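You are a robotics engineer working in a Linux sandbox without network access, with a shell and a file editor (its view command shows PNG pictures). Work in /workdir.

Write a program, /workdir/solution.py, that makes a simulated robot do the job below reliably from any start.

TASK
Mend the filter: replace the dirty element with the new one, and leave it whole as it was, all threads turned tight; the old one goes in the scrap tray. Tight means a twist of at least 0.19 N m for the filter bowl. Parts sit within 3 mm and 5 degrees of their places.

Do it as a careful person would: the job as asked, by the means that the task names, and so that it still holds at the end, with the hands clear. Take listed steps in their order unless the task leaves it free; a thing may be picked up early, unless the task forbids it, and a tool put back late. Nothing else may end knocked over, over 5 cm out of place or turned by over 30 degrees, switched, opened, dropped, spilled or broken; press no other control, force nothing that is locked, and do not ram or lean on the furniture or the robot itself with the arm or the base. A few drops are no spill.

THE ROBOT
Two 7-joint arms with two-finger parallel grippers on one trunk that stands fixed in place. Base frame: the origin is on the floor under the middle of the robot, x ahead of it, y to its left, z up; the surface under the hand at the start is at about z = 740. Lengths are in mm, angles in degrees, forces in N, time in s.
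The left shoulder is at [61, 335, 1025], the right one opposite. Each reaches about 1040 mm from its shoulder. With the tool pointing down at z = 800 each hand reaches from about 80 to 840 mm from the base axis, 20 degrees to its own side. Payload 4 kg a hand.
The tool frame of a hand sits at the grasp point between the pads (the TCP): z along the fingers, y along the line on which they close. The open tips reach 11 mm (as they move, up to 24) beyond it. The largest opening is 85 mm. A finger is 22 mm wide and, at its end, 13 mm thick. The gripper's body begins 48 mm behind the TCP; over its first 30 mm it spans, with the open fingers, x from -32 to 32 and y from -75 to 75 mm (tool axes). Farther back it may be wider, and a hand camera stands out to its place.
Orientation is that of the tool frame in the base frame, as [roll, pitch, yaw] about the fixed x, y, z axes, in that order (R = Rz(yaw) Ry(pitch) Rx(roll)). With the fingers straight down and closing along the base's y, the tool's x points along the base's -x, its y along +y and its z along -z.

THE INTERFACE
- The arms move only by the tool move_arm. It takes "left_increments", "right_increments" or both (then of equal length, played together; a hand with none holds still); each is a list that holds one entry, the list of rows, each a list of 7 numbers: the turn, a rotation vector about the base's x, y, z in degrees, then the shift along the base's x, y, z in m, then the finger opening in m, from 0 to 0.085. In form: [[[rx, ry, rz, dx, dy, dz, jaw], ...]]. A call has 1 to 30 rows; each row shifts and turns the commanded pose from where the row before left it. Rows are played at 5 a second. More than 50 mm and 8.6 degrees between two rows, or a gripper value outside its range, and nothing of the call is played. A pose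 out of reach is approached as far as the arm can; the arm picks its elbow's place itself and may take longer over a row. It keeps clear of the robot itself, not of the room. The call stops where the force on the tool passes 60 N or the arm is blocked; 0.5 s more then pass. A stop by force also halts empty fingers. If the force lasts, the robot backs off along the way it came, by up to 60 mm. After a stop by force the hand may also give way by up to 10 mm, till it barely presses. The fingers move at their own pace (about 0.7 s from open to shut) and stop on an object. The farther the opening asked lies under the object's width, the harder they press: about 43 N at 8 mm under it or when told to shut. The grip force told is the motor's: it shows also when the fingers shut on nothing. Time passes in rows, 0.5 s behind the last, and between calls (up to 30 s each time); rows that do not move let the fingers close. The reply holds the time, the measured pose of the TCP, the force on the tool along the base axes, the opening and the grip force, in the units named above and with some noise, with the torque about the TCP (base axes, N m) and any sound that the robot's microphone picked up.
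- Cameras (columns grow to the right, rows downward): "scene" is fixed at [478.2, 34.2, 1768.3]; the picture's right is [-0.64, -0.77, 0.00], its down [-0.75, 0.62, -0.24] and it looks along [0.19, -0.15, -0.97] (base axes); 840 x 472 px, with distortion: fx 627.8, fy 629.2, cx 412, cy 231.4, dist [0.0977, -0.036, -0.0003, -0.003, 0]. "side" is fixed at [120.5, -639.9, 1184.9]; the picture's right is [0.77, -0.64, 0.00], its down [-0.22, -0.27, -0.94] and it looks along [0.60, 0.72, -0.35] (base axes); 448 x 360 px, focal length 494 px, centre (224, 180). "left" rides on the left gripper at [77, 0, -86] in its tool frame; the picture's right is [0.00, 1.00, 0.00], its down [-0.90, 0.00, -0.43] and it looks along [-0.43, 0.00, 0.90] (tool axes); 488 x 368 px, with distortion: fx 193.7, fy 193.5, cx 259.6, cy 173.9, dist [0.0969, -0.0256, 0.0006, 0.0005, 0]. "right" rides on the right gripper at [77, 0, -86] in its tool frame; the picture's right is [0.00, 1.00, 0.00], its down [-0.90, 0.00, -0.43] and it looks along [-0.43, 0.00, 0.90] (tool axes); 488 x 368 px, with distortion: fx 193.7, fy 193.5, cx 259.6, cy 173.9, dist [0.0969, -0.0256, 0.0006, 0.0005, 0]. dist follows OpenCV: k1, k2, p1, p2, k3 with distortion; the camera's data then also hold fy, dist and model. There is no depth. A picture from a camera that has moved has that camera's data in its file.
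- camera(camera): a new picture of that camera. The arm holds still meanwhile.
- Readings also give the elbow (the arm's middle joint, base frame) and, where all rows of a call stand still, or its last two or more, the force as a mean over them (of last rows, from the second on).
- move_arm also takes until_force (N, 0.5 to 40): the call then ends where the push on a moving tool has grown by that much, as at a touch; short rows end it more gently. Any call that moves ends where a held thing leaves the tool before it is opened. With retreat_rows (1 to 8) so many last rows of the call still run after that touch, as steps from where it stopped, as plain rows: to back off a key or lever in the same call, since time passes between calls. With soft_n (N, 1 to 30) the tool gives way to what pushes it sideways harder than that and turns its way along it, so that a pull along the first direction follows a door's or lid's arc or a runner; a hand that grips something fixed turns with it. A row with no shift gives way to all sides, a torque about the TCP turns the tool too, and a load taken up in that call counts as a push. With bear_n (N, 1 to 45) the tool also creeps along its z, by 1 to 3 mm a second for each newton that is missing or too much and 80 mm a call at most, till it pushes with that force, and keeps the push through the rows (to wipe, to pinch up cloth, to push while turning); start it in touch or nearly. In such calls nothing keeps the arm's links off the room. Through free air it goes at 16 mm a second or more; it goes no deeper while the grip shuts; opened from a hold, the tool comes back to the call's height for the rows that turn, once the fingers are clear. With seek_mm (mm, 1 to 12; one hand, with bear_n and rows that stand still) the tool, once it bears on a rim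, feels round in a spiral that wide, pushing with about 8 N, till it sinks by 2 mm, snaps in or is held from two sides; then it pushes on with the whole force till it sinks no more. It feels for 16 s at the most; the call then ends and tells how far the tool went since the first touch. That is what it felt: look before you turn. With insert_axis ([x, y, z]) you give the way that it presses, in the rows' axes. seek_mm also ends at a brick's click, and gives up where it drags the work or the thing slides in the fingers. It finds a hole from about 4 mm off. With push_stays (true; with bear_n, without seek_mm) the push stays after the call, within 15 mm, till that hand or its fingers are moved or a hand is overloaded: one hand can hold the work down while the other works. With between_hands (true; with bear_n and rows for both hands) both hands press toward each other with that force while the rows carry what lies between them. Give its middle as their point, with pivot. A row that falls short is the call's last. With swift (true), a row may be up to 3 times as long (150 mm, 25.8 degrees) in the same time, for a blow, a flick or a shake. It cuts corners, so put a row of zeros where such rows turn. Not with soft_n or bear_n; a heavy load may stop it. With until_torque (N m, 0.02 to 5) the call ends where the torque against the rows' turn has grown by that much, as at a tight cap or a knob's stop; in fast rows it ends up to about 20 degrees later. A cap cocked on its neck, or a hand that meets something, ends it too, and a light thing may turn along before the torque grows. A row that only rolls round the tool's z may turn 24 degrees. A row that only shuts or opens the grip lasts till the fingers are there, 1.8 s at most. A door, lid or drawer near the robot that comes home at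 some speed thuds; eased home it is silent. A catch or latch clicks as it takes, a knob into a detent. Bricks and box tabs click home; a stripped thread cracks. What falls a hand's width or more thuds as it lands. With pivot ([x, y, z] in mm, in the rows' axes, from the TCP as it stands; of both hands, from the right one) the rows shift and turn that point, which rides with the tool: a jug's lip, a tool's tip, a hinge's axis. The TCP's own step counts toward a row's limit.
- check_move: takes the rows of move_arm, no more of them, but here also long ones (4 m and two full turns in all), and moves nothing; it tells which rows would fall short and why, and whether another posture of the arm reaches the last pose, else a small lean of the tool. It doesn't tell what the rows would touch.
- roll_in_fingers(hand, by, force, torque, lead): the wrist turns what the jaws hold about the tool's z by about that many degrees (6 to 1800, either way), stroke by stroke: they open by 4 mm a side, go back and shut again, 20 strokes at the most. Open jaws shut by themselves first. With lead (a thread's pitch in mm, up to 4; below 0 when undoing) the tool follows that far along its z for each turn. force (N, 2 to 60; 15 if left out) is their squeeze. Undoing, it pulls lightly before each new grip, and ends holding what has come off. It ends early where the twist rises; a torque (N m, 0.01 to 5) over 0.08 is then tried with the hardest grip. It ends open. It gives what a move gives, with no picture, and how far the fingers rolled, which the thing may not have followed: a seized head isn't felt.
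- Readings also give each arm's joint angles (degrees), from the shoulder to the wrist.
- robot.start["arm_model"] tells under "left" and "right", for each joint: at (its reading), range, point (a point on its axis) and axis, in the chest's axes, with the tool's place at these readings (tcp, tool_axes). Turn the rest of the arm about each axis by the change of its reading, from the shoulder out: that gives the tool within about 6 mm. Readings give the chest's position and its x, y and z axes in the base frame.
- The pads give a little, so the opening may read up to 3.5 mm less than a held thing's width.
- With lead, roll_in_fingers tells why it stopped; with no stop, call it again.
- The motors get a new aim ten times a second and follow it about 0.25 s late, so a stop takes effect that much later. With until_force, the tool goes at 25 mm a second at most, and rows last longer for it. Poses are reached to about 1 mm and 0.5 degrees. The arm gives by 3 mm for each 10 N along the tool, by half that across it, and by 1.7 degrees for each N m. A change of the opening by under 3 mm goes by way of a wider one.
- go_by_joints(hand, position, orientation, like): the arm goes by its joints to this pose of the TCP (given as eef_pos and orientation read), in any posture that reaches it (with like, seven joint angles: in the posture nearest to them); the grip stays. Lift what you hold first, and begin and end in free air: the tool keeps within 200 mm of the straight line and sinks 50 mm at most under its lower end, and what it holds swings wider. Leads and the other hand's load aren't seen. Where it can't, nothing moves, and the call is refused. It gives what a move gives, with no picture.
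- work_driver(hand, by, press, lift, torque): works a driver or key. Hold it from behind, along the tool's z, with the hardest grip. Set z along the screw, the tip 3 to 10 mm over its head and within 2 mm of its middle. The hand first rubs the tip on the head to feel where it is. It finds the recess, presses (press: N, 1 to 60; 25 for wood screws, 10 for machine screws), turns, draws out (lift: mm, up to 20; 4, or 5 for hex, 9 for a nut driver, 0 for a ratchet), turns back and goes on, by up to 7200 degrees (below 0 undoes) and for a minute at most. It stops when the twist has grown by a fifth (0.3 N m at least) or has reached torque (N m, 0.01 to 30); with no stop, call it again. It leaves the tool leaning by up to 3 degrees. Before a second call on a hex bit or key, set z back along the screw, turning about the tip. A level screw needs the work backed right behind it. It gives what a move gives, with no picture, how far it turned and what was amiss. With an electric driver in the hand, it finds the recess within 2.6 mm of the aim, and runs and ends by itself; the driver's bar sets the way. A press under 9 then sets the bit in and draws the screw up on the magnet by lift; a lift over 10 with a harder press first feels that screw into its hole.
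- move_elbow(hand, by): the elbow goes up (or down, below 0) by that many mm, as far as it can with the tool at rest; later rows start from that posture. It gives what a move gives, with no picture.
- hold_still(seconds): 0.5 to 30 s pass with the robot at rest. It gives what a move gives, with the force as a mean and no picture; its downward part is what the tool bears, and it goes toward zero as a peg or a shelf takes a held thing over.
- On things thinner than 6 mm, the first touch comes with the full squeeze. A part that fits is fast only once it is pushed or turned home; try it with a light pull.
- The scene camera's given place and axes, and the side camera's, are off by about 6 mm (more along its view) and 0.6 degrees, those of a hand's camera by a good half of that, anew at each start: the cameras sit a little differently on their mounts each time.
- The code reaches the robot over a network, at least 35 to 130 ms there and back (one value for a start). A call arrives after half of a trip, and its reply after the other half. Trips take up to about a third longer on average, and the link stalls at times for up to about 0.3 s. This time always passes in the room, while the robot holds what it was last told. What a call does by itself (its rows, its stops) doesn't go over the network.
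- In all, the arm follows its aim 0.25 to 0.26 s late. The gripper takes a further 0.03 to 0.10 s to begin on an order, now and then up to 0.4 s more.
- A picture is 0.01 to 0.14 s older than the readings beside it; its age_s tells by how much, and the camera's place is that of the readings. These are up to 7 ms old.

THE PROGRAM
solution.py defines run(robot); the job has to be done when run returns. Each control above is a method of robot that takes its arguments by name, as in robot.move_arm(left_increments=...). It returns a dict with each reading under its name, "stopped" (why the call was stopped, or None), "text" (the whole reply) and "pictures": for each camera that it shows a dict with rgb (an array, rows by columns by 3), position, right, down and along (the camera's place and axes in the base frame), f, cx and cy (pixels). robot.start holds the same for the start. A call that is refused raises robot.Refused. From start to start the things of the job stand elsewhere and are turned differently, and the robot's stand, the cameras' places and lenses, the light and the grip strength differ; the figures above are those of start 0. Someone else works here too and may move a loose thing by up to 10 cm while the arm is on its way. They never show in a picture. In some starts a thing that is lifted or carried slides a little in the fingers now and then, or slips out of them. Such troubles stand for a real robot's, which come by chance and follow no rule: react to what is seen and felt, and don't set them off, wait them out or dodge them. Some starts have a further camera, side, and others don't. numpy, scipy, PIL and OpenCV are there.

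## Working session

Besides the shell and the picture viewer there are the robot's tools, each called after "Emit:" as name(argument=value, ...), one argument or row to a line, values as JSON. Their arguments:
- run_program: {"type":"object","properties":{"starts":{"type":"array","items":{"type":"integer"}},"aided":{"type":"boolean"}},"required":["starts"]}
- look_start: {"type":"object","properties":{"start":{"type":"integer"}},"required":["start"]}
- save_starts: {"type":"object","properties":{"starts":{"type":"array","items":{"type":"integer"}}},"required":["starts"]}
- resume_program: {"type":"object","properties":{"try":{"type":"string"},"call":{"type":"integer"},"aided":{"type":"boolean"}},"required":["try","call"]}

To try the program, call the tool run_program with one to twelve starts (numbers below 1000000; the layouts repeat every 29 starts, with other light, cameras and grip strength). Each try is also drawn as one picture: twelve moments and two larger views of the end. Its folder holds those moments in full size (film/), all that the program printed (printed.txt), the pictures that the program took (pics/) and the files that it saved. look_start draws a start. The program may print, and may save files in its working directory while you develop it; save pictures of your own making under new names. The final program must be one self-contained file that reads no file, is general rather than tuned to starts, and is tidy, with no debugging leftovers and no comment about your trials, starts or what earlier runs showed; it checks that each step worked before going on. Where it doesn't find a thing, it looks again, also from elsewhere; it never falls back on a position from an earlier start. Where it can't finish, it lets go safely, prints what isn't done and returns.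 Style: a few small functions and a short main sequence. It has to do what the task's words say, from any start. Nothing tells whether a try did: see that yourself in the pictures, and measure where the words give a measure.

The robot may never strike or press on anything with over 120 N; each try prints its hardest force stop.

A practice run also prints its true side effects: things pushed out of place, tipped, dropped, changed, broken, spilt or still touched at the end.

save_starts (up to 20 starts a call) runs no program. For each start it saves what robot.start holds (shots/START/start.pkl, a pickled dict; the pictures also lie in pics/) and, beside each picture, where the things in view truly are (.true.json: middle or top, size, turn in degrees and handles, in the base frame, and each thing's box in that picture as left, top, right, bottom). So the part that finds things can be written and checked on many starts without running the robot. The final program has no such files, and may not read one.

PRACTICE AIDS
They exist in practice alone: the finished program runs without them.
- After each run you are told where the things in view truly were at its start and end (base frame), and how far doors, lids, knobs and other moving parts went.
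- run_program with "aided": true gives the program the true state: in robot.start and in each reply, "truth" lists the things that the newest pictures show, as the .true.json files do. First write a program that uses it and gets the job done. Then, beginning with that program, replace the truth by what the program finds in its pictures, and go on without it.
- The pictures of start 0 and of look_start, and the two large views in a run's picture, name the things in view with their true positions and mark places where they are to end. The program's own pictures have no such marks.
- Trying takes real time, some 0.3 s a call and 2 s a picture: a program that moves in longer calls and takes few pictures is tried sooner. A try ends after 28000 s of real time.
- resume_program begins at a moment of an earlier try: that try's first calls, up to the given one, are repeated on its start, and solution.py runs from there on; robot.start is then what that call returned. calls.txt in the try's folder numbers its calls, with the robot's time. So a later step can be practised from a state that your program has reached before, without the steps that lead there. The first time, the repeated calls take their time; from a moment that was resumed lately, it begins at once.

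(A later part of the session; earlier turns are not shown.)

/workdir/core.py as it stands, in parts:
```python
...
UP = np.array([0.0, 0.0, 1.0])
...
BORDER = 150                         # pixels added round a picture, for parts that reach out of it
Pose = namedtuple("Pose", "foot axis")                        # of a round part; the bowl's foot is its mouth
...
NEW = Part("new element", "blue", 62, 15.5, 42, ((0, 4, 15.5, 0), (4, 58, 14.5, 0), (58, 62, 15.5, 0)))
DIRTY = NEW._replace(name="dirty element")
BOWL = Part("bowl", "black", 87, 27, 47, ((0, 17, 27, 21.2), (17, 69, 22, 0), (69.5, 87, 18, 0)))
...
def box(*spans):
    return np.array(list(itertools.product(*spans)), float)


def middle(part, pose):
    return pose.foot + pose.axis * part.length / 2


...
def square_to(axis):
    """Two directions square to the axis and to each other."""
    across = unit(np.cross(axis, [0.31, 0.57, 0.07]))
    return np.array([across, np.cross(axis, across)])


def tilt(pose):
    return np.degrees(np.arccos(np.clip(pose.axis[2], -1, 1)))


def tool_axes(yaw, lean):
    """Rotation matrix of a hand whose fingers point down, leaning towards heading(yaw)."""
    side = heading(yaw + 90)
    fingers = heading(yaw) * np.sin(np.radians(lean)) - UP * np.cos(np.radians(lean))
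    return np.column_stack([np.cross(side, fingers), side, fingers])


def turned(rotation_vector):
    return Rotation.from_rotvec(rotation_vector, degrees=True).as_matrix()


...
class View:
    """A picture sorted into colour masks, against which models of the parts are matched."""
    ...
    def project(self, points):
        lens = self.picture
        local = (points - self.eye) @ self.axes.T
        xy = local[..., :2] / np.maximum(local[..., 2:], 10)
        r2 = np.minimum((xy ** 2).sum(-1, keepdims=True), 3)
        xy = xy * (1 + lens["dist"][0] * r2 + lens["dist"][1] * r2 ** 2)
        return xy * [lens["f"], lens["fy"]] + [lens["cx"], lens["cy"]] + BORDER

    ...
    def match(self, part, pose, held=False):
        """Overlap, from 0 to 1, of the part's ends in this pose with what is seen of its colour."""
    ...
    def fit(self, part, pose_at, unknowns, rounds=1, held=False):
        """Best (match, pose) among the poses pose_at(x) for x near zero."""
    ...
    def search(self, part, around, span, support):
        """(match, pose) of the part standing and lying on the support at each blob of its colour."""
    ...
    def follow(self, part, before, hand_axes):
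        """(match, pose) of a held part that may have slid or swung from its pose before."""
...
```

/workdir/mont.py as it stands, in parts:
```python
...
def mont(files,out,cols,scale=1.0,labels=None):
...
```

```bash
cd /workdir && cat > rp.py <<'E'
import json,pickle,glob,sys
import numpy as np
from PIL import Image
import core
from core import *
M=np.array([[0,-0.903,-0.43],[1,0,0],[0,-0.43,0.903]]); off=np.array([77.1,0.3,-86.5])
shift=np.array([6.5,-0.5,-13.6])
def load(n,w):
    p=json.load(open(f'runs/026_start217/pics/{n}_left.json')); p['rgb']=np.array(Image.open(f'runs/026_start217/pics/{n}_left.png').convert('RGB'))
    C=np.array([p[k] for k in('right','down','along')]).T
    ax=Rotation.from_matrix(C@M.T).as_matrix(); tcp=np.array(p['position'])-ax@off
    half=w/2
    g=[box((-20,20),(-45,45),(-75,-54))]
    for side in (1,-1):
        g+=[box((-12,12),side*np.array([half-1,half+17]),(-20,26-half**2/150)),box((-19,19),side*np.array([half+4,80]),(-60,-12))]
    return View(p,tcp,ax@shift,[tcp+c@ax.T for c in g]),tcp,ax
def show(v,part,pose):
    im=np.pad(v.picture['rgb'],((BORDER,),(BORDER,),(0,))).copy()
    im=cv2.resize(im,None,fx=4,fy=4,interpolation=cv2.INTER_CUBIC)
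    a=np.radians(np.arange(0,360,10)); ring=np.column_stack([np.cos(a),np.sin(a)])@square_to(pose.axis)
    for h in (0,58,62):
        cv2.polylines(im,[(4*v.project(pose.foot+h*pose.axis+15.5*ring)+1.5).astype(np.int32)],True,(255,0,0),1)
    return Image.fromarray(im[4*(BORDER+140):4*(BORDER+290),4*(BORDER+200):4*(BORDER+320)])
if __name__=='__main__':
    ims=[]
    for seq in (['173','176','179','181'],['197','200','202','204','207']):
        grip=None
        for n in seq:
            v,tcp,ax=load(n,30)
            lean=np.degrees(np.arcsin(-ax[2,0]))
            if grip is None:
                axis=tool_axes(0,-15 if seq[0]=='173' else round(-lean/5)*5*np.sign(1)).T@UP if 0 else ax.T@UP
                grip=Pose(-42*axis,axis)
            before=Pose(tcp+ax@grip.foot,ax@grip.axis)
            s,p=v.follow(NEW,before,ax)
            grip=Pose(ax.T@(p.foot-tcp)*[1,0,1],ax.T@p.axis)
            print(n,tcp.round(1),'tool z',ax[:,2].round(2),'score %.2f (before %.2f)'%(s,v.match(NEW,before,True)),p.foot.round(1),'tilt %.0f'%tilt(p),'grip',grip.foot.round(1),grip.axis.round(2))
            ims.append(show(v,NEW,p))
    from mont import mont
    mont(ims,'v/a.png',5,0.7,['173','176','179','181','197','200','202','204','207'])
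E
python3 rp.py
```

```text
173 [652.1  86.2 867.8] tool z [ 0.17 -0.19 -0.97] score 0.81 (before 0.73) [653.3  83.5 829.7] tilt 0 grip [-7.1  0.  37.5] [ 0.26  0.   -0.97]
176 [684.8   8.6 862.9] tool z [ 0.27 -0.36 -0.89] score 0.83 (before 0.79) [690.7  -0.  828.8] tilt 11 grip [-6.1  0.  35.2] [ 0.27  0.   -0.96]
179 [687.5   6.3 862.7] tool z [ 0.35 -0.45 -0.82] score 0.83 (before 0.80) [696.3  -6.5 830.9] tilt 19 grip [-5.5  0.  35. ] [ 0.27  0.   -0.96]
181 [687.6   4.6 846.3] tool z [ 0.35 -0.46 -0.82] score 0.83 (before 0.80) [696.6  -8.4 814.7] tilt 20 grip [-5.2  0.  34.9] [ 0.26  0.   -0.97]
197 [687.3   3.  865.8] tool z [-0.04 -0.26 -0.97] score 0.77 (before 0.54) [686.5   7.7 821.7] tilt 8 grip [-15.8   0.   41.5] [ 0.4   0.   -0.92]
200 [685.4  13.6 868.4] tool z [-0.03 -0.21 -0.98] score 0.78 (before 0.75) [686.3  30.1 826.8] tilt 21 grip [-25.   0.  37.] [ 0.55  0.   -0.83]
202 [685.5  14.3 867.5] tool z [-0.03 -0.19 -0.98] score 0.78 (before 0.76) [686.2  32.2 825.6] tilt 23 grip [-25.5   0.   37.7] [ 0.55  0.   -0.83]
204 [685.7  15.4 855.2] tool z [-0.03 -0.19 -0.98] score 0.78 (before 0.76) [686.7  33.3 813.7] tilt 22 grip [-25.4   0.   37.4] [ 0.55  0.   -0.84]
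207 [693.9  16.6 853.7] tool z [-0.03 -0.18 -0.98] score 0.80 (before 0.72) [695.5  36.4 817.3] tilt 28 grip [-26.2   0.   32. ] [ 0.63  0.   -0.78]
```

View /workdir/v/a.png

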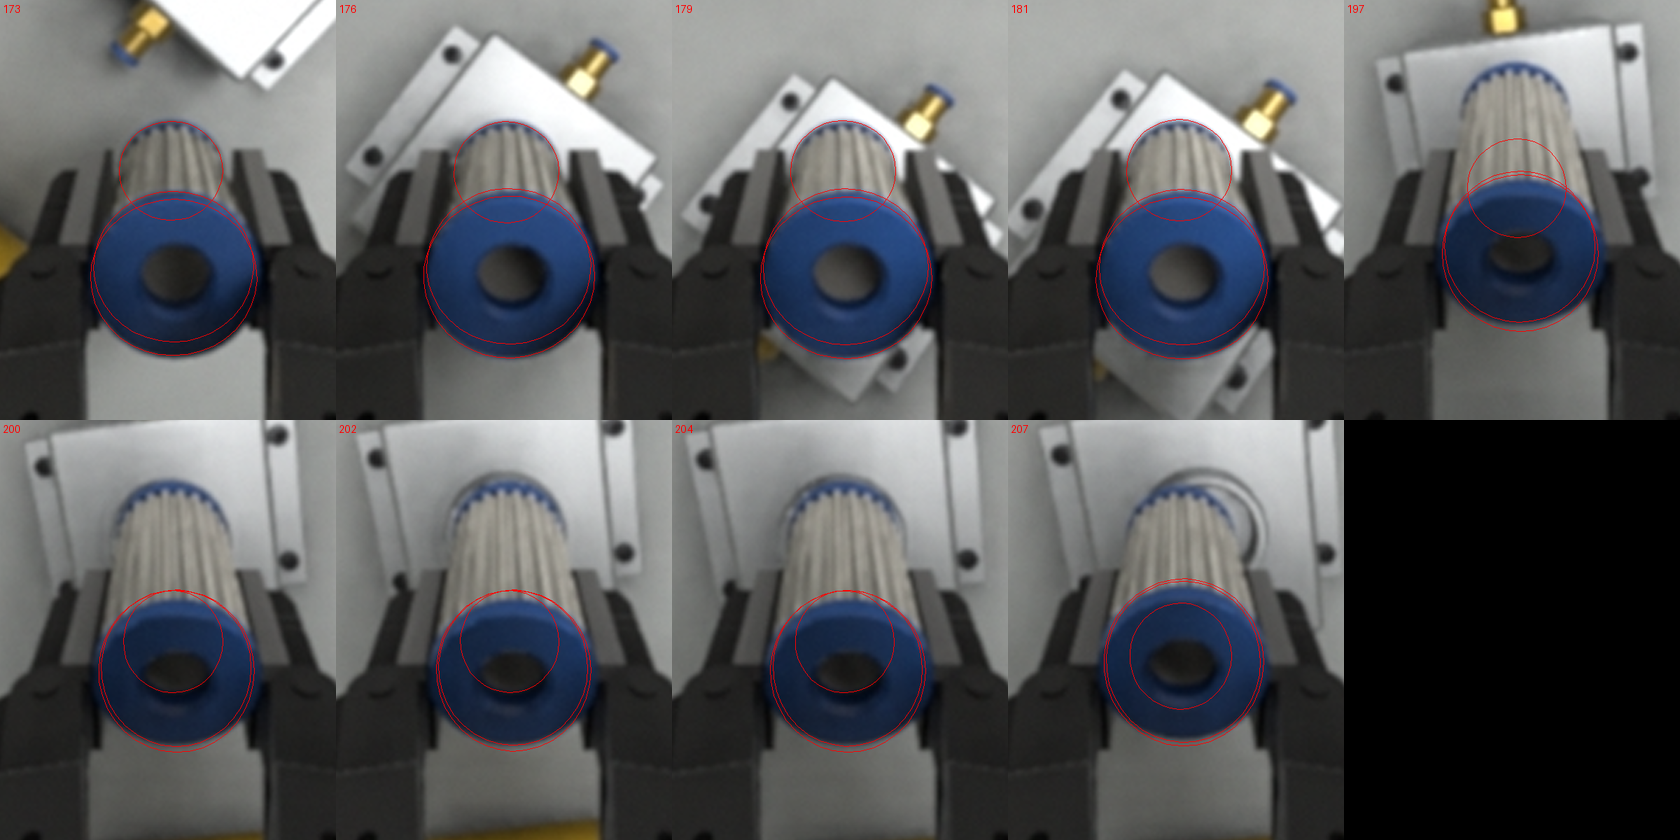

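```bash
cd /workdir && nproc; cat th3.py | head -60; python3 - <<'E'
import pickle
r=pickle.load(open('runs/027_start217/snap_08_left_x.pkl','rb'))
print(r.keys()); print(r['truth'][:2]); print(r['state']['reply'].keys())
E
grep -n "watch" runs/02[0-4]*/log.txt | awk '{ for(i=1;i<=NF;i++) if($i=="TRUE"){t=substr($(i+1),2)+0; if (t>2 && t<178 && (t<86 || t>94)) print } }' | cut -c1-190 | head -40
```

```text
2
from th2 import *
import sys
vis.BL=eval(sys.argv[1])
for run in sorted(glob.glob('runs/01[12]*')):
    sh=calib(run)
    for tags,part,key,depth in ((('dirty_up','dirty','seated','new'),DIRTY,'dirty element',48),(('new_grip','new_up','new_carried'),NEW,'new element',48)):
      for tag in tags:
        fs=sorted(glob.glob(f'{run}/snap_*t_{tag}.pkl'))
        if not fs: continue
        r,v,pos,R=hview(fs[-1],sh[os.path.basename(fs[-1])[8]]); t=T(r).get('new element' if tag in('seated','new') else key)
        if not t or t['tilt']>=1: continue
        if '_' in tag: s,q=heldfit(v,part,R,Pose(pos-depth*UP,UP))
        else:
            foot=np.array([*t['centre'][:2],t['foot_top_z'][0]]); s,q=v.fit(part,lambda x:Pose(foot+x,UP),3,3,2)
        e=R.inv().apply(q.foot+q.axis*part.length/2-t['centre']); tilt=np.degrees(np.arcsin(q.axis@np.cross(R.apply([0,1,0]),UP)))
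        E.setdefault(tag,[]).append([s,*e,tilt])
print(vis.BL)
for k,a in E.items(): print(k,len(a),np.mean(a,0).round(1),np.std(a,0).round(1),np.min(a,0)[0].round(2))
dict_keys(['stopped', 'text', 'taken', 'truth', 'pictures', 'state'])
[{'name': 'new element', 'centre': [654.0, 87.0, 771.0], 'size': [31.0, 31.0, 62.0], 'yaw': -14.0, 'tilt': 0, 'foot_top_z': [740.0, 802.0]}, {'name': 'filter bowl', 'centre': [586.0, -108.0, 783.0], 'size': [54.0, 54.0, 87.0], 'yaw': -42.0, 'tilt': 0, 'foot_top_z': [740.0, 827.0]}]
dict_keys(['stopped', 'text', 'clock', 'left_eef_pos', 'left_orientation', 'left_contact_force', 'left_mean force', 'left_moment', 'left_grip_width', 'left_grasp_force', 'left_joint angles', 'left_elbow', 'right_eef_pos', 'right_orientation', 'right_contact_force', 'right_mean force', 'right_moment', 'right_grip_width', 'right_grasp_force', 'right_joint angles', 'right_elbow', "left joints allow a turn about the tool's z of", 'chest position', 'chest axes', 'truth'])
runs/020_start28/log.txt:214:  > watch bowl ->  [482.4 -154.3 861.6 t5 h-86] depth 52.4 TRUE t21 err [-0.4 15.2 -2. ] cpu 0.7
runs/020_start28/log.txt:218:  > watch bowl ->  [482.7 -159.6 858.5 t0 h106] depth 52.6 TRUE t26 err [-0.4 14.7 -4. ] cpu 0.6
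runs/021_start93/log.txt:173:  > watch bowl ->  [586.6 10.6 851.1 t2 h-120] depth 51.5 TRUE t3 err [1.  1.5 0.6] cpu 1.7
runs/021_start95/log.txt:194:  > watch bowl ->  [471.3 -114.6 859.7 t3 h-51] depth 53.6 TRUE t24 err [-9.1 11.5 -2.8] cpu 0.7
runs/022_start12/log.txt:217:  > watch new element ->  [602.7 -332.3 843.0 t1 h112] depth 45.8 TRUE t11 err [-1.5  2.2  7. ] cpu 0.4
runs/022_start12/log.txt:248:  > watch new element ->  [684.6 -36.4 851.5 t3 h95] depth 37.6 TRUE t3 err [-0.6  1.4  4.4] cpu 1.3
runs/022_start3/log.txt:194:  > watch new element ->  [437.6 -51.3 840.7 t5 h-145] depth 45.0 TRUE t4 err [0.5 0.3 2.6] cpu 0.5
runs/022_start9/log.txt:474:  > watch new element ->  [490.8 66.6 839.5 t0 h67] depth 51.4 TRUE t171 err [-0.1 -3.2  1.5] cpu 0.5
runs/024_start16/log.txt:400:  > watch new element ->  [600.6 105.3 842.4 t0 h-108] depth 50.1 TRUE t13 err [1.6 6.2 1.4] cpu 0.4
runs/024_start9/log.txt:324:  > watch new element ->  [490.3 64.4 840.2 t0 h80] depth 49.4 TRUE t169 err [-2.7 -4.4  3.2] cpu 0.5
```

```bash
cd /workdir && sed -n 172,225p runs/021_start95/log.txt | grep -v "^#.* [lr] t=" | cut -c1-200; echo ----; sed -n 196,235p runs/020_start28/log.txt | grep -v "^#.* [lr] t=" | cut -c1-200; echo ---; sed -n 385,410p runs/024_start16/log.txt | grep -v "^#.* [lr] t=" | cut -c1-200;  echo ---; sed -n 200,225p runs/022_start12/log.txt | grep -v "^#.* [lr] t=" | cut -c1-200
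```

```text
#137 pic 17 right
  > spot  bowl  170 -> [485.3 -102.5 767.0 t90 h49]  s=0.77 TRUE [514. -70. 767.] t91 err [-0.3  0.4  0. ] cpu 5.5
  > plan bowl on_filter  -> (2.82 right [-42.6 0.0 20.9 t115 h0] <516 -67 768 y-131 l25> in_the_open )  cpu 0.6
  > approach bowl on_filter -> (2.82 right [-42.6 0.0 20.9 t115 h0] <516 -67 768 y-131 l25> in_the_open )  cpu 7.3
  > pick bowl (2.82 right [-42.6 0.0 20.9 t115 h0] <516 -67 768 y-131 l25> in_the_open ) -> None  cpu 0.0
#144 pic 18 right
  > watch bowl ->  [485.8 -102.3 905.0 t89 h49] depth 47.8 TRUE t91 err [0.1 0.7 2.5] cpu 0.7
#147 pic 19 right
  > watch bowl ->  [452.9 -90.4 861.1 t23 h-52] depth 54.7 TRUE t2 err [-8.9 11.5  0.3] cpu 0.9
  > spot  new element  130 -> [535.8 57.5 783.0 t0 h0]  s=0.83 TRUE [535.  60. 811.] t0 err [ 0.8 -2.5  3. ] cpu 0.7
#149 pic 20 right
  > watch bowl ->  [471.3 -114.6 859.7 t3 h-51] depth 53.6 TRUE t24 err [-9.1 11.5 -2.8] cpu 0.7
  > spot  new element  130 -> [534.9 57.7 784.4 t0 h0]  s=0.84 TRUE [535.  60. 811.] t0 err [-0.1 -2.3  4.4] cpu 1.1
#154 pic 21 right
  > spot  bowl  170 -> [496.7 -145.1 740.0 t0 h0]  s=0.83 TRUE [ 495. -144.  783.] t0 err [ 1.7 -1.1  0.5] cpu 2.1
  > put bowl in_the_open  -> [496.7 -145.1 740.0 t0 h0]  cpu 6.5
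  > plan bowl on_filter  -> (0.00 right [0.0 0.0 47.0 t180 h0] <497 -145 787 y-71 l-0> on_filter )  cpu 1.8
#157 pic 22 right
  > spot  bowl  170 -> [495.2 -143.5 740.0 t0 h0]  s=0.76 TRUE [ 495. -144.  783.] t0 err [0.2 0.5 0.5] cpu 1.9
  > plan bowl on_filter  -> (0.00 right [0.0 0.0 47.0 t180 h0] <495 -144 787 y-71 l-0> on_filter )  cpu 0.9
  > approach bowl on_filter -> (0.00 right [0.0 0.0 47.0 t180 h0] <495 -144 787 y-71 l-0> on_filter )  cpu 4.7
  > pick bowl (0.00 right [0.0 0.0 47.0 t180 h0] <495 -144 787 y-71 l-0> on_filter ) -> None  cpu 0.0
#163 pic 23 right
  > watch bowl ->  [497.8 -143.5 866.2 t1 h-71] depth 43.0 TRUE t0 err [-0.  -0.1  2.7] cpu 0.9
#166 pic 24 right
  > watch bowl ->  [534.6 60.4 860.2 t0 h-31] depth 42.8 TRUE t1 err [ 0.7 -0.7  2.7] cpu 0.9
----
  > pick bowl (5.50 right [-42.6 0.0 20.9 t115 h0] <666 -290 768 y-332 l25> in_the_open ) -> None  cpu 0.0
#154 pic 20 right
  > watch bowl ->  [710.7 -267.3 906.8 t92 h-152] depth 49.3 TRUE t91 err [-0.6  0.1  0.3] cpu 1.7
#159 elbow t=327.4 p=[449.4, -150.9, 906.1] el=[238.7, -292.2, 1403.6] j=[14, 26, -16, 102, 9, 53, 105] None
#161 pic 21 right
#163 pic 22 right
  > watch bowl ->  [477.9 -126.3 860.1 t23 h-82] depth 55.1 TRUE t1 err [-1.7 15.2  0.3] cpu 2.2
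  > spot  new element  130 -> [583.3 -45.3 786.6 t0 h0]  s=0.83 TRUE [585. -40. 811.] t0 err [-1.7 -5.3  6.6] cpu 0.7
#166 pic 23 right
  > watch bowl ->  [482.4 -154.3 861.6 t5 h-86] depth 52.4 TRUE t21 err [-0.4 15.2 -2. ] cpu 0.7
  > spot  new element  130 -> [584.0 -41.9 784.7 t0 h0]  s=0.84 TRUE [585. -40. 811.] t0 err [-1.  -1.9  4.7] cpu 0.7
#168 pic 24 right
  > watch bowl ->  [482.7 -159.6 858.5 t0 h106] depth 52.6 TRUE t26 err [-0.4 14.7 -4. ] cpu 0.6
  > spot  new element  130 -> [584.1 -42.0 785.0 t0 h0]  s=0.84 TRUE [585. -40. 811.] t0 err [-0.9 -2.   5. ] cpu 1.0
#173 pic 25 right
  > spot  bowl  170 -> [483.4 -195.3 740.0 t0 h0]  s=0.81 TRUE [ 483. -194.  783.] t0 err [ 0.4 -1.3  0.5] cpu 2.4
  > put bowl in_the_open  -> [483.4 -195.3 740.0 t0 h0]  cpu 10.5
  > plan bowl on_filter  -> (0.00 right [0.0 0.0 47.0 t180 h0] <483 -195 787 y-77 l-0> on_filter )  cpu 1.3
#176 pic 26 right
  > spot  bowl  170 -> [483.0 -193.1 740.0 t0 h0]  s=0.73 TRUE [ 483. -194.  783.] t0 err [0.  0.9 0.5] cpu 4.0
  > plan bowl on_filter  -> (0.00 right [0.0 0.0 47.0 t180 h0] <483 -193 787 y-76 l-0> on_filter )  cpu 0.6
  > approach bowl on_filter -> (0.00 right [0.0 0.0 47.0 t180 h0] <483 -193 787 y-76 l-0> on_filter )  cpu 6.0
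---
#313 pic 29 left
  > spot  new element  170 -> [606.1 66.9 755.5 t90 h68]  s=0.85 TRUE [620.  95. 756.] t90 err [-2.1  0.5 -0.5] cpu 0.7
  > plan new element on_filter  -> (4.60 left [-34.4 0.0 36.6 t125 h0] <625 112 766 y248 l35> in_the_open )  cpu 0.4
  > approach new element on_filter -> (4.60 left [-34.4 0.0 36.6 t125 h0] <625 112 766 y248 l35> in_the_open )  cpu 2.3
  > pick new element (4.60 left [-34.4 0.0 36.6 t125 h0] <625 112 766 y248 l35> in_the_open ) -> None  cpu 0.0
#319 pic 30 left
  > watch new element ->  [607.0 68.6 860.1 t77 h68] depth 51.6 TRUE t90 err [ 0.4  0.6 -5.8] cpu 0.9
#322 pic 31 left
  > watch new element ->  [600.6 105.3 842.4 t0 h-108] depth 50.1 TRUE t13 err [1.6 6.2 1.4] cpu 0.4
#327 pic 32 left
  > spot  new element  170 -> [593.6 91.1 740.0 t0 h0]  s=0.74 TRUE [596.  91. 771.] t0 err [-2.4  0.1  0. ] cpu 1.7
  > put new element in_the_open  -> [593.6 91.1 740.0 t0 h0]  cpu 3.2
  > plan new element on_filter  -> (1.50 left [-10.9 0.0 40.6 t165 h0] <594 91 782 y70 l-15> on_filter )  cpu 1.6
---
#160 pic 18 right
  > spot  new element  170 -> [587.1 -123.8 755.5 t90 h144]  s=0.83 TRUE [ 564. -106.  756.] t90 err [-2.   0.4 -0.5] cpu 1.2
  > plan new element on_filter  -> (3.69 right [-34.4 0.0 36.6 t125 h0] <547 -95 766 y-36 l35> in_the_open )  cpu 0.6
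  > approach new element on_filter -> (3.69 right [-34.4 0.0 36.6 t125 h0] <547 -95 766 y-36 l35> in_the_open )  cpu 3.1
  > pick new element (3.69 right [-34.4 0.0 36.6 t125 h0] <547 -95 766 y-36 l35> in_the_open ) -> None  cpu 0.0
#166 pic 19 right
  > watch new element ->  [583.2 -121.5 863.6 t79 h144] depth 47.0 TRUE t90 err [-5.3  3.4 -2.3] cpu 1.0
#169 pic 20 right
  > watch new element ->  [602.7 -332.3 843.0 t1 h112] depth 45.8 TRUE t11 err [-1.5  2.2  7. ] cpu 0.4
#174 pic 21 right
  > spot  new element  170 -> [610.0 -345.7 740.0 t0 h0]  s=0.75 TRUE [ 609. -343.  771.] t0 err [ 1.  -2.7  0. ] cpu 1.3
  > put new element in_the_open  -> [610.0 -345.7 740.0 t0 h0]  cpu 3.0
  > plan new element on_filter  -> (0.00 right [0.0 0.0 42.0 t180 h0] <610 -346 782 y-96 l-0> on_filter )  cpu 1.9
```

```bash
cd /workdir && cat > fo.py <<'E'
import glob,re,sys,pickle,os,itertools
import numpy as np
from multiprocessing import Pool
import core
from core import *
cv2.setNumThreads(1)
P={'bowl':BOWL,'new':NEW,'dirty':DIRTY}; N={'bowl':'filter bowl','new':'new element','dirty':'dirty element'}
def seqs():
    out=[]
    for f in sorted(glob.glob('runs/01[6-9]*/log.txt')+glob.glob('runs/02*/log.txt')):
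        d=os.path.dirname(f); cur=None; pic=None
        for l in open(f):
            m=re.match(r'#\d+ pic (\d+) (\w+)',l)
            if m: pic=f'{d}/snap_{int(m.group(1)):02d}_{m.group(2)}_x.pkl'
            m=re.search(r'> pick (bowl|new|dirty).*?\[(\S+) (\S+) (\S+) t(\d+) h(-?\d+)\]',l)
            if m:
                t,h=np.radians([float(m.group(5)),float(m.group(6))])
                cur=[m.group(1),Pose(np.array([float(m.group(i)) for i in (2,3,4)]),np.array([np.sin(t)*np.cos(h),np.sin(t)*np.sin(h),np.cos(t)])),[]]; out.append(cur)
            if '> unscrew' in l: cur=['bowl',Pose(np.array([0,0,47.]),-UP),[]]; out.append(cur)
            if '> watch' in l and 'TRUE' in l and cur and os.path.exists(pic): cur[2].append(pic)
    return [s for s in out if s[2]]
def load(f):
    r=pickle.load(open(f,'rb')); side,p=next(iter(r['pictures'].items())); st=r['state']; rep=st['reply']
    ax=Rotation.from_euler('xyz',rep[side+'_orientation'],degrees=True).as_matrix(); tcp=np.array(rep[side+'_eef_pos'],float); half=rep[side+'_grip_width']/2
    g=[box((-20,20),(-45,45),(-75,-54))]
    for s in (1,-1):
        g+=[box((-12,12),s*np.array([half-1,half+17]),(-20,26-half**2/150)),box((-19,19),s*np.array([half+4,80]),(-60,-12))]
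    return View(p,tcp,ax@st['shift'],[tcp+c@ax.T for c in g]),tcp,ax,{t['name']:t for t in r['truth']}
def both(v,part,before,hand_axes):
    pinch = before.foot + part.grip_height * before.axis
    def slid(x, drop, swing):
        axis = turned(hand_axes[:, 1] * swing) @ before.axis
        return Pose(pinch + hand_axes @ (x[:3] * [1, 0.3, 1]) - drop * UP - part.grip_height * axis, axis)
    drop=max(range(0,48,4),key=lambda d:v.match(part,slid(np.zeros(3),d,0),held=True))
    return max((v.fit(part,lambda x:slid(x,d,0),3,rounds=2,held=True) for d in {0,drop}),key=first), v.follow(part,before,hand_axes)
def work(s):
    name,grip,pics=s; part=P[name]; res=[]
    for f in pics:
        v,tcp,ax,T=load(f); t=T.get(N[name])
        before=Pose(tcp+ax@grip.foot,ax@grip.axis)
        a,b=both(v,part,before,ax)
        if a[0]>0.5: grip=Pose(ax.T@(a[1].foot-tcp)*[1,0,1],ax.T@a[1].axis)
        if not t: continue
        row=[f[5:-6],name,round(np.degrees(np.arctan2(-grip.axis[0],-grip.axis[2])))]
        for sc,p in (a,b):
            tl=tilt(p); dt=min(abs(tl-t['tilt']),abs(180-tl-t['tilt']))
            row+=[sc,dt,*(middle(part,p)-t['centre'])]
        res.append(row)
    return res
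if __name__=='__main__':
    S=seqs(); print(len(S),sum(len(s[2]) for s in S))
    with Pool(2) as pool: R=sum(pool.map(work,S,chunksize=4),[])
    pickle.dump(R,open('fo.pkl','wb'))
E
export OMP_NUM_THREADS=1; time python3 fo.py
```

```text
250 543
real	4m27.897s
user	8m44.947s
sys	0m0.791s
```

```bash
cd /workdir && cat > fa.py <<'E'
import pickle,numpy as np
R=pickle.load(open('fo.pkl','rb'))
for kind in('bowl','elem'):
  for lab,sel in (('upright grip',lambda l:abs(l)<30),('lying grip',lambda l:abs(l)>=30)):
    g=[r for r in R if (r[1]=='bowl')==(kind=='bowl') and sel(r[2])]
    a=np.array([r[3:] for r in g],float)
    print(kind,lab,len(g))
    for nm,o in(('rigid',0),('swing',5)):
        print('  ',nm,'score min/p5/p50',np.percentile(a[:,o],[0,5,50]).round(2),'dtilt p50/95/max',np.percentile(a[:,o+1],[50,95,100]).round(1),'xy',np.percentile(np.hypot(a[:,o+2],a[:,o+3]),[50,95,100]).round(1),'z',np.percentile(a[:,o+4],[0,5,50,95,100]).round(1))
    print('   gain',np.percentile(a[:,5]-a[:,0],[0,50,95,100]).round(3))
print('rigid bad or big gain')
for r in R:
    if r[4]>3 or r[8]-r[3]>0.04 or r[9]>4 or r[3]<0.6: print(r[:3],np.round(r[3:8],2),np.round(r[8:],2))
E
python3 fa.py
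```

```text
bowl upright grip 279
   rigid score min/p5/p50 [0.05 0.15 0.88] dtilt p50/95/max [ 0.3 14.9 64.2] xy [  1.3 327.4 476.5] z [-33.   -0.    3.6  93.9 114. ]
   swing score min/p5/p50 [0.08 0.16 0.89] dtilt p50/95/max [ 0.8 34.5 66.6] xy [  1.2 323.2 473.1] z [-23.8   0.2   3.6  98.9 110. ]
   gain [-0.043  0.003  0.136  0.375]
bowl lying grip 26
   rigid score min/p5/p50 [0.53 0.57 0.85] dtilt p50/95/max [0.9 1.3 1.9] xy [ 1.3  3.6 14. ] z [-3.1 -2.4  1.5  3.1 12.1]
   swing score min/p5/p50 [0.61 0.63 0.86] dtilt p50/95/max [ 0.6 18.7 23.5] xy [ 1.2 14.6 14.6] z [-11.2  -5.2   0.5   2.7  13.9]
   gain [-0.     0.009  0.09   0.117]
elem upright grip 186
   rigid score min/p5/p50 [0.5  0.69 0.84] dtilt p50/95/max [0.2 0.6 0.9] xy [0.8 1.7 3. ] z [-1.5  0.   1.5  4.8  7.5]
   swing score min/p5/p50 [0.5  0.69 0.85] dtilt p50/95/max [0.4 1.  3.5] xy [0.9 1.8 4.8] z [-6.1 -0.2  1.6  4.8  7.6]
   gain [-0.001  0.003  0.027  0.042]
elem lying grip 52
   rigid score min/p5/p50 [0.78 0.78 0.85] dtilt p50/95/max [0.2 3.8 6.1] xy [1.3 5.  7.3] z [-0.5  0.2  1.5  5.2  8.2]
   swing score min/p5/p50 [0.78 0.8  0.87] dtilt p50/95/max [ 0.8 10.9 13.4] xy [1.4 4.4 6.6] z [-5.7 -3.1  1.8  5.2  8.9]
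   gain [-0.001  0.01   0.054  0.087]
rigid bad or big gain
['016_start11/snap_10_left', 'bowl', 0] [2.4000e-01 1.4000e-01 6.0270e+01 1.7226e+02 9.0730e+01] [  0.23   0.2   56.75 176.89  94.77]
['016_start11/snap_11_left', 'bowl', 0] [1.7000e-01 5.8000e-01 7.9260e+01 4.0276e+02 9.0910e+01] [1.7000e-01 3.0200e+00 7.5090e+01 4.0435e+02 9.5080e+01]
['016_start11/snap_12_left', 'bowl', 0] [1.6000e-01 1.5300e+00 7.3640e+01 4.2884e+02 9.5430e+01] [1.6000e-01 1.8300e+00 7.3080e+01 4.2687e+02 9.5950e+01]
['016_start11/snap_15_left', 'bowl', 0] [   0.24    0.2  -104.    116.27   61.37] [   0.3    22.5  -103.97  112.72   70.45]
['016_start11/snap_16_left', 'bowl', 0] [  0.28   0.3   62.6  167.96  89.21] [  0.28   3.24  62.88 168.87  87.87]
['016_start11/snap_17_left', 'bowl', 0] [  0.34   0.2   61.8  184.9   69.68] [  0.37  17.5   68.96 180.67  56.88]
['016_start14/snap_08_left', 'bowl', 0] [  0.15  15.   100.95 126.28  95.42] [  0.17  25.98  99.63 126.81 101.14]
['016_start14/snap_09_left', 'bowl', 0] [1.4000e-01 1.4100e+01 1.0260e+02 3.5113e+02 9.5190e+01] [1.6000e-01 2.3970e+01 1.0568e+02 3.6158e+02 1.0151e+02]
['016_start14/snap_10_left', 'bowl', 0] [1.5000e-01 1.4010e+01 1.0970e+02 3.7147e+02 9.3900e+01] [1.6000e-01 2.4040e+01 1.1265e+02 3.8308e+02 1.0203e+02]
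['016_start14/snap_13_left', 'bowl', 0] [1.400e-01 1.490e+01 6.182e+01 2.122e+02 6.860e+01] [1.4000e-01 2.6020e+01 6.9090e+01 2.0134e+02 9.8940e+01]
['016_start14/snap_14_left', 'bowl', 0] [  0.25  14.51  91.33 118.12  62.48] [  0.35   7.52  97.01 125.37  50.88]
['016_start14/snap_15_left', 'bowl', 0] [  0.25  14.51  90.96 116.8   64.34] [  0.36   8.    97.54 125.21  51.3 ]
['016_start14/snap_18_left', 'bowl', 0] [ 0.65 15.   -4.23 -6.89 -0.64] [ 0.91  0.51 -1.43 -1.7   4.86]
['016_start14/snap_19_left', 'bowl', 0] [ 0.62 14.8  -3.8  -5.89 -1.42] [ 0.93  0.37 -1.06 -0.93  3.61]
['016_start23/snap_08_left', 'bowl', 0] [2.4000e-01 1.0000e-01 8.9540e+01 2.2696e+02 5.8900e+01] [2.0000e-01 1.2670e+01 8.4740e+01 2.2162e+02 9.5590e+01]
['016_start23/snap_09_left', 'bowl', 0] [1.8000e-01 2.0000e-01 8.7610e+01 4.6328e+02 9.5380e+01] [1.8000e-01 4.1100e+00 8.6960e+01 4.6278e+02 9.8850e+01]
['016_start23/snap_12_right', 'bowl', 0] [  0.37   0.45 122.45  87.51  55.72] [  0.64  35.32 126.24  89.53  53.94]
['016_start23/snap_13_right', 'bowl', 0] [  0.46   0.73  81.9  231.6   68.11] [  0.66  35.09  95.35 215.65  52.87]
['016_start3/snap_08_left', 'bowl', 0] [1.8000e-01 2.0000e-01 1.3770e+01 1.9174e+02 3.9760e+01] [1.8000e-01 2.5900e+00 1.3970e+01 1.9209e+02 3.9760e+01]
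['016_start3/snap_11_left', 'bowl', 0] [1.5000e-01 4.0000e-01 1.4710e+01 1.8405e+02 9.1970e+01] [1.9000e-01 2.2500e+01 1.3560e+01 1.9218e+02 6.4070e+01]
['016_start3/snap_12_left', 'bowl', 0] [1.4000e-01 7.2000e-01 1.9210e+01 4.1676e+02 9.3580e+01] [1.5000e-01 3.2800e+00 1.9070e+01 4.1762e+02 9.6990e+01]
['016_start3/snap_13_left', 'bowl', 0] [1.400e-01 1.410e+00 2.637e+01 4.352e+02 9.310e+01] [1.4000e-01 1.8900e+00 2.6300e+01 4.3501e+02 9.5210e+01]
['016_start3/snap_16_left', 'bowl', 0] [4.0000e-01 2.0000e-01 2.4520e+01 2.7734e+02 1.0468e+02] [  0.49  29.6   24.76 281.92  66.32]
['016_start3/snap_17_left', 'bowl', 0] [  0.28   0.51  18.69 180.69  91.7 ] [  0.29   0.85  18.87 181.76  91.75]
['016_start3/snap_18_left', 'bowl', 0] [  0.3    3.4   20.32 186.05 101.12] [  0.3    1.34  20.5  187.09 100.76]
['016_start4/snap_08_left', 'bowl', 0] [1.8000e-01 1.4000e-01 8.4860e+01 1.7622e+02 6.1140e+01] [  0.19   9.16  77.87 184.7   49.19]
['016_start4/snap_09_left', 'bowl', 0] [1.4000e-01 3.0000e-01 8.9080e+01 4.2269e+02 9.5810e+01] [1.4000e-01 1.4510e+01 8.6870e+01 4.1465e+02 1.0262e+02]
['016_start4/snap_12_right', 'bowl', 0] [3.1000e-01 1.0000e-01 1.4408e+02 7.3040e+01 5.5500e+01] [  0.36  22.5  147.83  78.55  66.22]
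['016_start4/snap_13_right', 'bowl', 0] [  0.41   1.2   80.18 173.89  65.51] [  0.52   1.19  86.8  174.4   36.28]
['016_start4/snap_14_right', 'bowl', 0] [  0.44   1.4   95.34 171.33  14.99] [  0.58  25.45  76.8  178.24  20.78]
['016_start5/snap_08_left', 'bowl', 0] [ 2.5000e-01  1.0000e-01 -2.8500e+00  2.3442e+02  6.0710e+01] [  0.26  22.41  -9.1  229.16 109.26]
['016_start5/snap_09_left', 'bowl', 0] [ 2.2000e-01  1.0000e-01 -2.8000e+00  4.7653e+02  9.6470e+01] [ 2.2000e-01  5.4500e+00 -3.7600e+00  4.7309e+02  1.0349e+02]
['016_start5/snap_12_left', 'bowl', 0] [  0.3    0.22 -17.14 136.48 104.27] [  0.45  28.21 -15.7  138.29  42.33]
['016_start5/snap_13_left', 'bowl', 0] [ 3.0000e-01  1.0000e-01 -1.8000e+00  2.3298e+02  6.2840e+01] [  0.33  22.38  -1.65 243.52  51.89]
['017_start0/snap_08_left', 'bowl', 0] [  0.23  14.7  -36.81 176.61  36.99] [  0.23   7.31 -37.32 173.96 109.82]
['017_start0/snap_12_left', 'bowl', 0] [  0.38  24.8  -51.18 306.55  40.48] [  0.44  47.3  -47.21 298.54  49.51]
['017_start0/snap_13_left', 'bowl', 0] [ 5.0000e-02  3.3400e+01 -1.2347e+02  2.6785e+02  1.0371e+02] [ 1.3000e-01  1.0920e+01 -1.2136e+02  2.8375e+02  7.4600e+01]
['017_start0/snap_16_left', 'bowl', 0] [ 9.0000e-02  2.5200e+01 -1.2179e+02  3.0299e+02  6.7110e+01] [ 8.0000e-02  3.5930e+01 -1.1871e+02  2.9227e+02  1.0123e+02]
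['017_start0/snap_17_left', 'bowl', 0] [ 1.3000e-01  6.3200e+01 -1.1571e+02  3.0306e+02  6.5110e+01] [ 1.3000e-01  5.0460e+01 -1.1052e+02  3.0251e+02  8.0190e+01]
['017_start0/snap_20_left', 'bowl', 0] [ 1.3000e-01  1.0000e-01 -1.1578e+02  3.0173e+02  9.4200e+01] [ 1.3000e-01  1.6150e+01 -1.1873e+02  2.9568e+02  9.8720e+01]
['017_start0/snap_21_left', 'bowl', 0] [ 1.7000e-01  1.0000e-01 -3.9200e+00  4.3288e+02  9.2310e+01] [ 1.6000e-01  1.2790e+01 -6.3400e+00  4.2718e+02  9.3320e+01]
['017_start0/snap_24_right', 'bowl', 0] [   0.37    0.22 -135.75  -56.36   56.59] [   0.62   32.9  -132.88  -58.18   49.63]
['017_start0/snap_27_right', 'bowl', 0] [ 1.1000e-01  5.9900e+01 -1.1746e+02  9.3150e+01  8.2060e+01] [   0.13   40.09 -117.24  103.58   77.82]
['017_start0/snap_28_right', 'bowl', 0] [ 1.7000e-01  3.0500e+01 -1.3775e+02  4.0232e+02  7.3110e+01] [ 2.0000e-01  5.2920e+01 -1.3581e+02  3.9636e+02  8.5720e+01]
['017_start0/snap_31_right', 'bowl', 0] [ 3.4000e-01  2.2000e-01 -1.3054e+02  3.7628e+02  5.4030e+01] [   0.59   32.9  -131.57  372.93   50.01]
['017_start0/snap_32_right', 'bowl', 0] [ 3.700e-01  2.800e-01 -4.276e+01  2.817e+02  7.020e+01] [  0.55  33.05 -34.77 261.05  48.7 ]
['017_start1/snap_08_left', 'bowl', 0] [ 2.4000e-01  1.4000e-01 -3.1570e+01  2.3542e+02  6.0320e+01] [  0.28  22.4  -31.66 228.6  109.33]
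['017_start1/snap_12_right', 'bowl', 0] [  0.43   0.22 -98.04 113.24  58.97] [  0.8   33.57 -94.34 108.39  51.43]
['017_start2/snap_07_right', 'bowl', 0] [  0.75  62.1   -2.25 -17.21 -32.96] [  0.9   36.58  -1.06  -7.97 -22.75]
['017_start2/snap_08_right', 'bowl', 0] [  0.74   4.2   -1.3  -37.54   0.94] [  0.88  18.26  -0.51 -25.81  -4.13]
['017_start2/snap_11_right', 'bowl', 0] [  0.74  64.1   -1.09 -18.65 -30.91] [  0.87  41.6   -0.65  -7.45 -23.75]
['017_start2/snap_19_left', 'bowl', 0] [  0.24   0.32  79.97 154.    16.47] [  0.28  22.4   79.9  155.61  21.73]
['017_start2/snap_23_left', 'bowl', 0] [1.8000e-01 1.4900e+01 1.8308e+02 1.0595e+02 6.2580e+01] [  0.2   34.96 181.23 105.66  74.2 ]
['017_start6/snap_08_left', 'bowl', 0] [   0.16    0.22  104.56 -116.75   58.11] [   0.23   26.09   94.97 -124.58   41.66]
['017_start6/snap_11_left', 'bowl', 0] [ 1.1000e-01  3.6000e-01  3.2040e+01 -3.0529e+02  9.1820e+01] [ 1.2000e-01  1.9110e+01  3.3050e+01 -3.0407e+02  1.0000e+02]
['017_start6/snap_14_left', 'bowl', 0] [   0.3    14.8    39.12 -195.56   51.65] [   0.33   37.3    36.75 -193.96   67.33]
['017_start6/snap_15_left', 'bowl', 0] [ 2.1000e-01  6.4200e+01 -1.6160e+01 -2.2119e+02  8.5140e+01] [   0.34   20.77   -2.95 -206.49   81.15]
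['017_start6/snap_18_left', 'bowl', 0] [ 1.1000e-01  1.0000e-01 -5.4000e-01 -2.0394e+02  9.1980e+01] [ 1.2000e-01  3.0800e+00 -1.6200e+00 -2.0509e+02  9.1570e+01]
['017_start6/snap_19_left', 'bowl', 0] [   0.23    0.36  101.21 -116.18   56.96] [   0.23    0.32  101.02 -116.81   57.67]
['017_start7/snap_08_left', 'bowl', 0] [ 2.3000e-01  1.0000e-01 -7.6500e+00  2.0496e+02  6.4050e+01] [  0.39  35.26 -12.12 201.88  45.11]
['017_start7/snap_11_left', 'bowl', 0] [ 2.6000e-01  2.8000e-01 -1.3280e+01  3.3082e+02  1.0626e+02] [ 2.6000e-01  4.2500e+00 -1.3920e+01  3.3302e+02  1.0186e+02]
['017_start7/snap_12_left', 'bowl', 0] [ 2.5000e-01  1.4000e+00 -3.2800e+00  4.5425e+02  9.2730e+01] [ 2.5000e-01  2.0000e+00 -3.4900e+00  4.5457e+02  9.4970e+01]
['017_start7/snap_15_left', 'bowl', 0] [ 1.1000e-01  1.4000e-01 -1.0998e+02  1.3539e+02  9.9480e+01] [ 1.2000e-01  3.2400e+00 -1.0749e+02  1.3627e+02  9.5100e+01]
['017_start7/snap_18_right', 'bowl', 0] [ 1.8000e-01  3.5100e+01 -1.4172e+02  1.9745e+02  8.1060e+01] [   0.22   57.6  -141.14  198.63   88.54]
['017_start7/snap_19_right', 'bowl', 0] [ 1.4000e-01  4.5800e+01 -1.1219e+02  3.0712e+02  1.1401e+02] [ 1.9000e-01  6.6650e+01 -1.0681e+02  2.9511e+02  1.0996e+02]
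['017_start7/snap_22_right', 'bowl', 0] [ 4.0000e-01  1.4000e-01 -1.0564e+02  2.9707e+02  6.0730e+01] [   0.72   34.31 -101.68  292.68   54.77]
['017_start7/snap_23_right', 'bowl', 0] [  0.47   1.2   -7.38 209.28  68.79] [  0.72  33.65   0.59 189.99  50.64]
['017_start7/snap_24_right', 'bowl', 0] [  0.52   1.3   -0.67 199.99  26.53] [  0.63  25.53  -5.93 201.9   21.78]
['017_start7/snap_27_right', 'bowl', 0] [  0.58   0.1    6.12 -19.41 -19.67] [  0.6    8.27   4.93 -14.28 -19.63]
['017_start8/snap_08_left', 'bowl', 0] [2.0000e-01 1.4000e-01 5.0750e+01 1.7861e+02 6.3320e+01] [  0.23   0.6   49.43 186.21  51.02]
['017_start8/snap_11_left', 'bowl', 0] [  0.26  14.8  171.25  57.25  70.04] [  0.31  34.46 169.66  60.41  79.48]
['018_start1/snap_34_right', 'new', 0] [ 0.5   0.1  -0.25 -1.46  0.06] [ 0.5   1.23 -0.36 -3.2  -2.96]
['018_start1/snap_35_right', 'new', 0] [ 0.59  0.1   0.14 -1.67  0.58] [ 0.59  0.07  0.06 -4.27 -3.81]
['018_start1/snap_36_right', 'new', 0] [ 0.59  0.1   0.13 -1.14  1.27] [ 0.6   0.42 -0.06 -3.11 -2.39]
['018_start15/snap_11_left', 'dirty', -90] [ 0.87  0.2   0.64 -0.56  0.31] [ 0.91  1.96  0.82 -1.32  1.3 ]
['018_start9/snap_29_left', 'new', -55] [ 0.78  0.   -0.13 -1.32  0.95] [ 0.79 12.02 -0.35 -1.98 -4.9 ]
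['019_start25/snap_11_left', 'bowl', -75] [ 0.79  0.1  13.43 -3.8  12.15] [ 0.8   5.18 14.12 -3.67 13.91]
['019_start25/snap_30_left', 'bowl', -55] [ 0.87  0.9  -1.07 -0.18  1.11] [  0.91  15.13   0.17   1.56 -11.21]
['020_start28/snap_22_right', 'bowl', -65] [0.53 1.1  1.46 0.66 0.6 ] [ 0.64 23.48 -0.65 14.5   2.78]
['021_start88/snap_09_left', 'dirty', 0] [ 0.83  0.33 -0.28 -1.4   2.14] [ 0.87  0.23 -0.3  -1.29  2.54]
['021_start95/snap_09_left', 'dirty', 0] [ 0.83  0.1  -0.39 -0.63  1.93] [ 0.87  0.18 -0.36 -0.57  2.36]
['021_start95/snap_19_right', 'bowl', -65] [ 0.55  1.4  -0.38  1.15 -2.72] [ 0.66 19.89 -8.2  12.04 -0.04]
['022_start12/snap_19_right', 'new', -55] [ 0.8   0.1  -6.19  3.85  3.58] [ 0.82 10.75 -5.55  3.29 -1.95]
['022_start12/snap_24_right', 'new', 0] [ 0.52  0.14 -0.2   0.78  1.84] [ 0.55  3.47 -3.82 -2.84 -6.12]
['022_start12/snap_25_right', 'new', 0] [0.55 0.14 0.74 0.79 2.51] [ 0.56  3.26 -2.51 -2.4  -4.97]
['022_start3/snap_19_left', 'new', -75] [ 0.79  3.29 -3.43 -1.67  4.8 ] [0.86 0.63 0.11 0.88 2.54]
['022_start3/snap_20_left', 'new', -75] [ 0.78  4.4  -4.19 -2.42  5.12] [ 0.87  0.91 -0.8  -0.1   2.82]
['022_start9/snap_42_left', 'new', 45] [0.8  6.1  0.38 0.02 3.36] [0.8  9.34 0.31 0.66 5.15]
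['022_start9/snap_43_left', 'new', 45] [ 0.78  5.7  -0.18 -1.95  0.97] [ 0.78  8.75 -0.35 -3.26  1.52]
['024_start14/snap_15_left', 'dirty', 90] [ 0.87  0.2  -0.27 -0.24  1.65] [ 0.93  1.83 -0.4  -0.43  2.15]
['024_start16/snap_17_left', 'dirty', 90] [ 0.87  0.1   0.23 -0.32  0.01] [ 0.93  1.85  0.13 -0.51  0.57]
['024_start16/snap_30_left', 'new', -55] [ 0.79  0.2  -0.69  1.55  0.9 ] [ 0.81 13.41 -0.64  1.38 -5.75]
['024_start25/snap_11_left', 'dirty', 90] [ 0.88  0.4  -1.19 -0.63  1.58] [ 0.92  2.   -1.15 -0.81  2.02]
['024_start9/snap_14_left', 'dirty', 90] [ 0.87  0.2  -1.    0.38  1.72] [ 0.91  1.5  -1.5   0.5   2.38]
['024_start9/snap_25_left', 'new', -55] [ 0.78  0.1  -1.44 -2.1   1.03] [ 0.79 11.14 -1.48 -2.59 -4.43]
```

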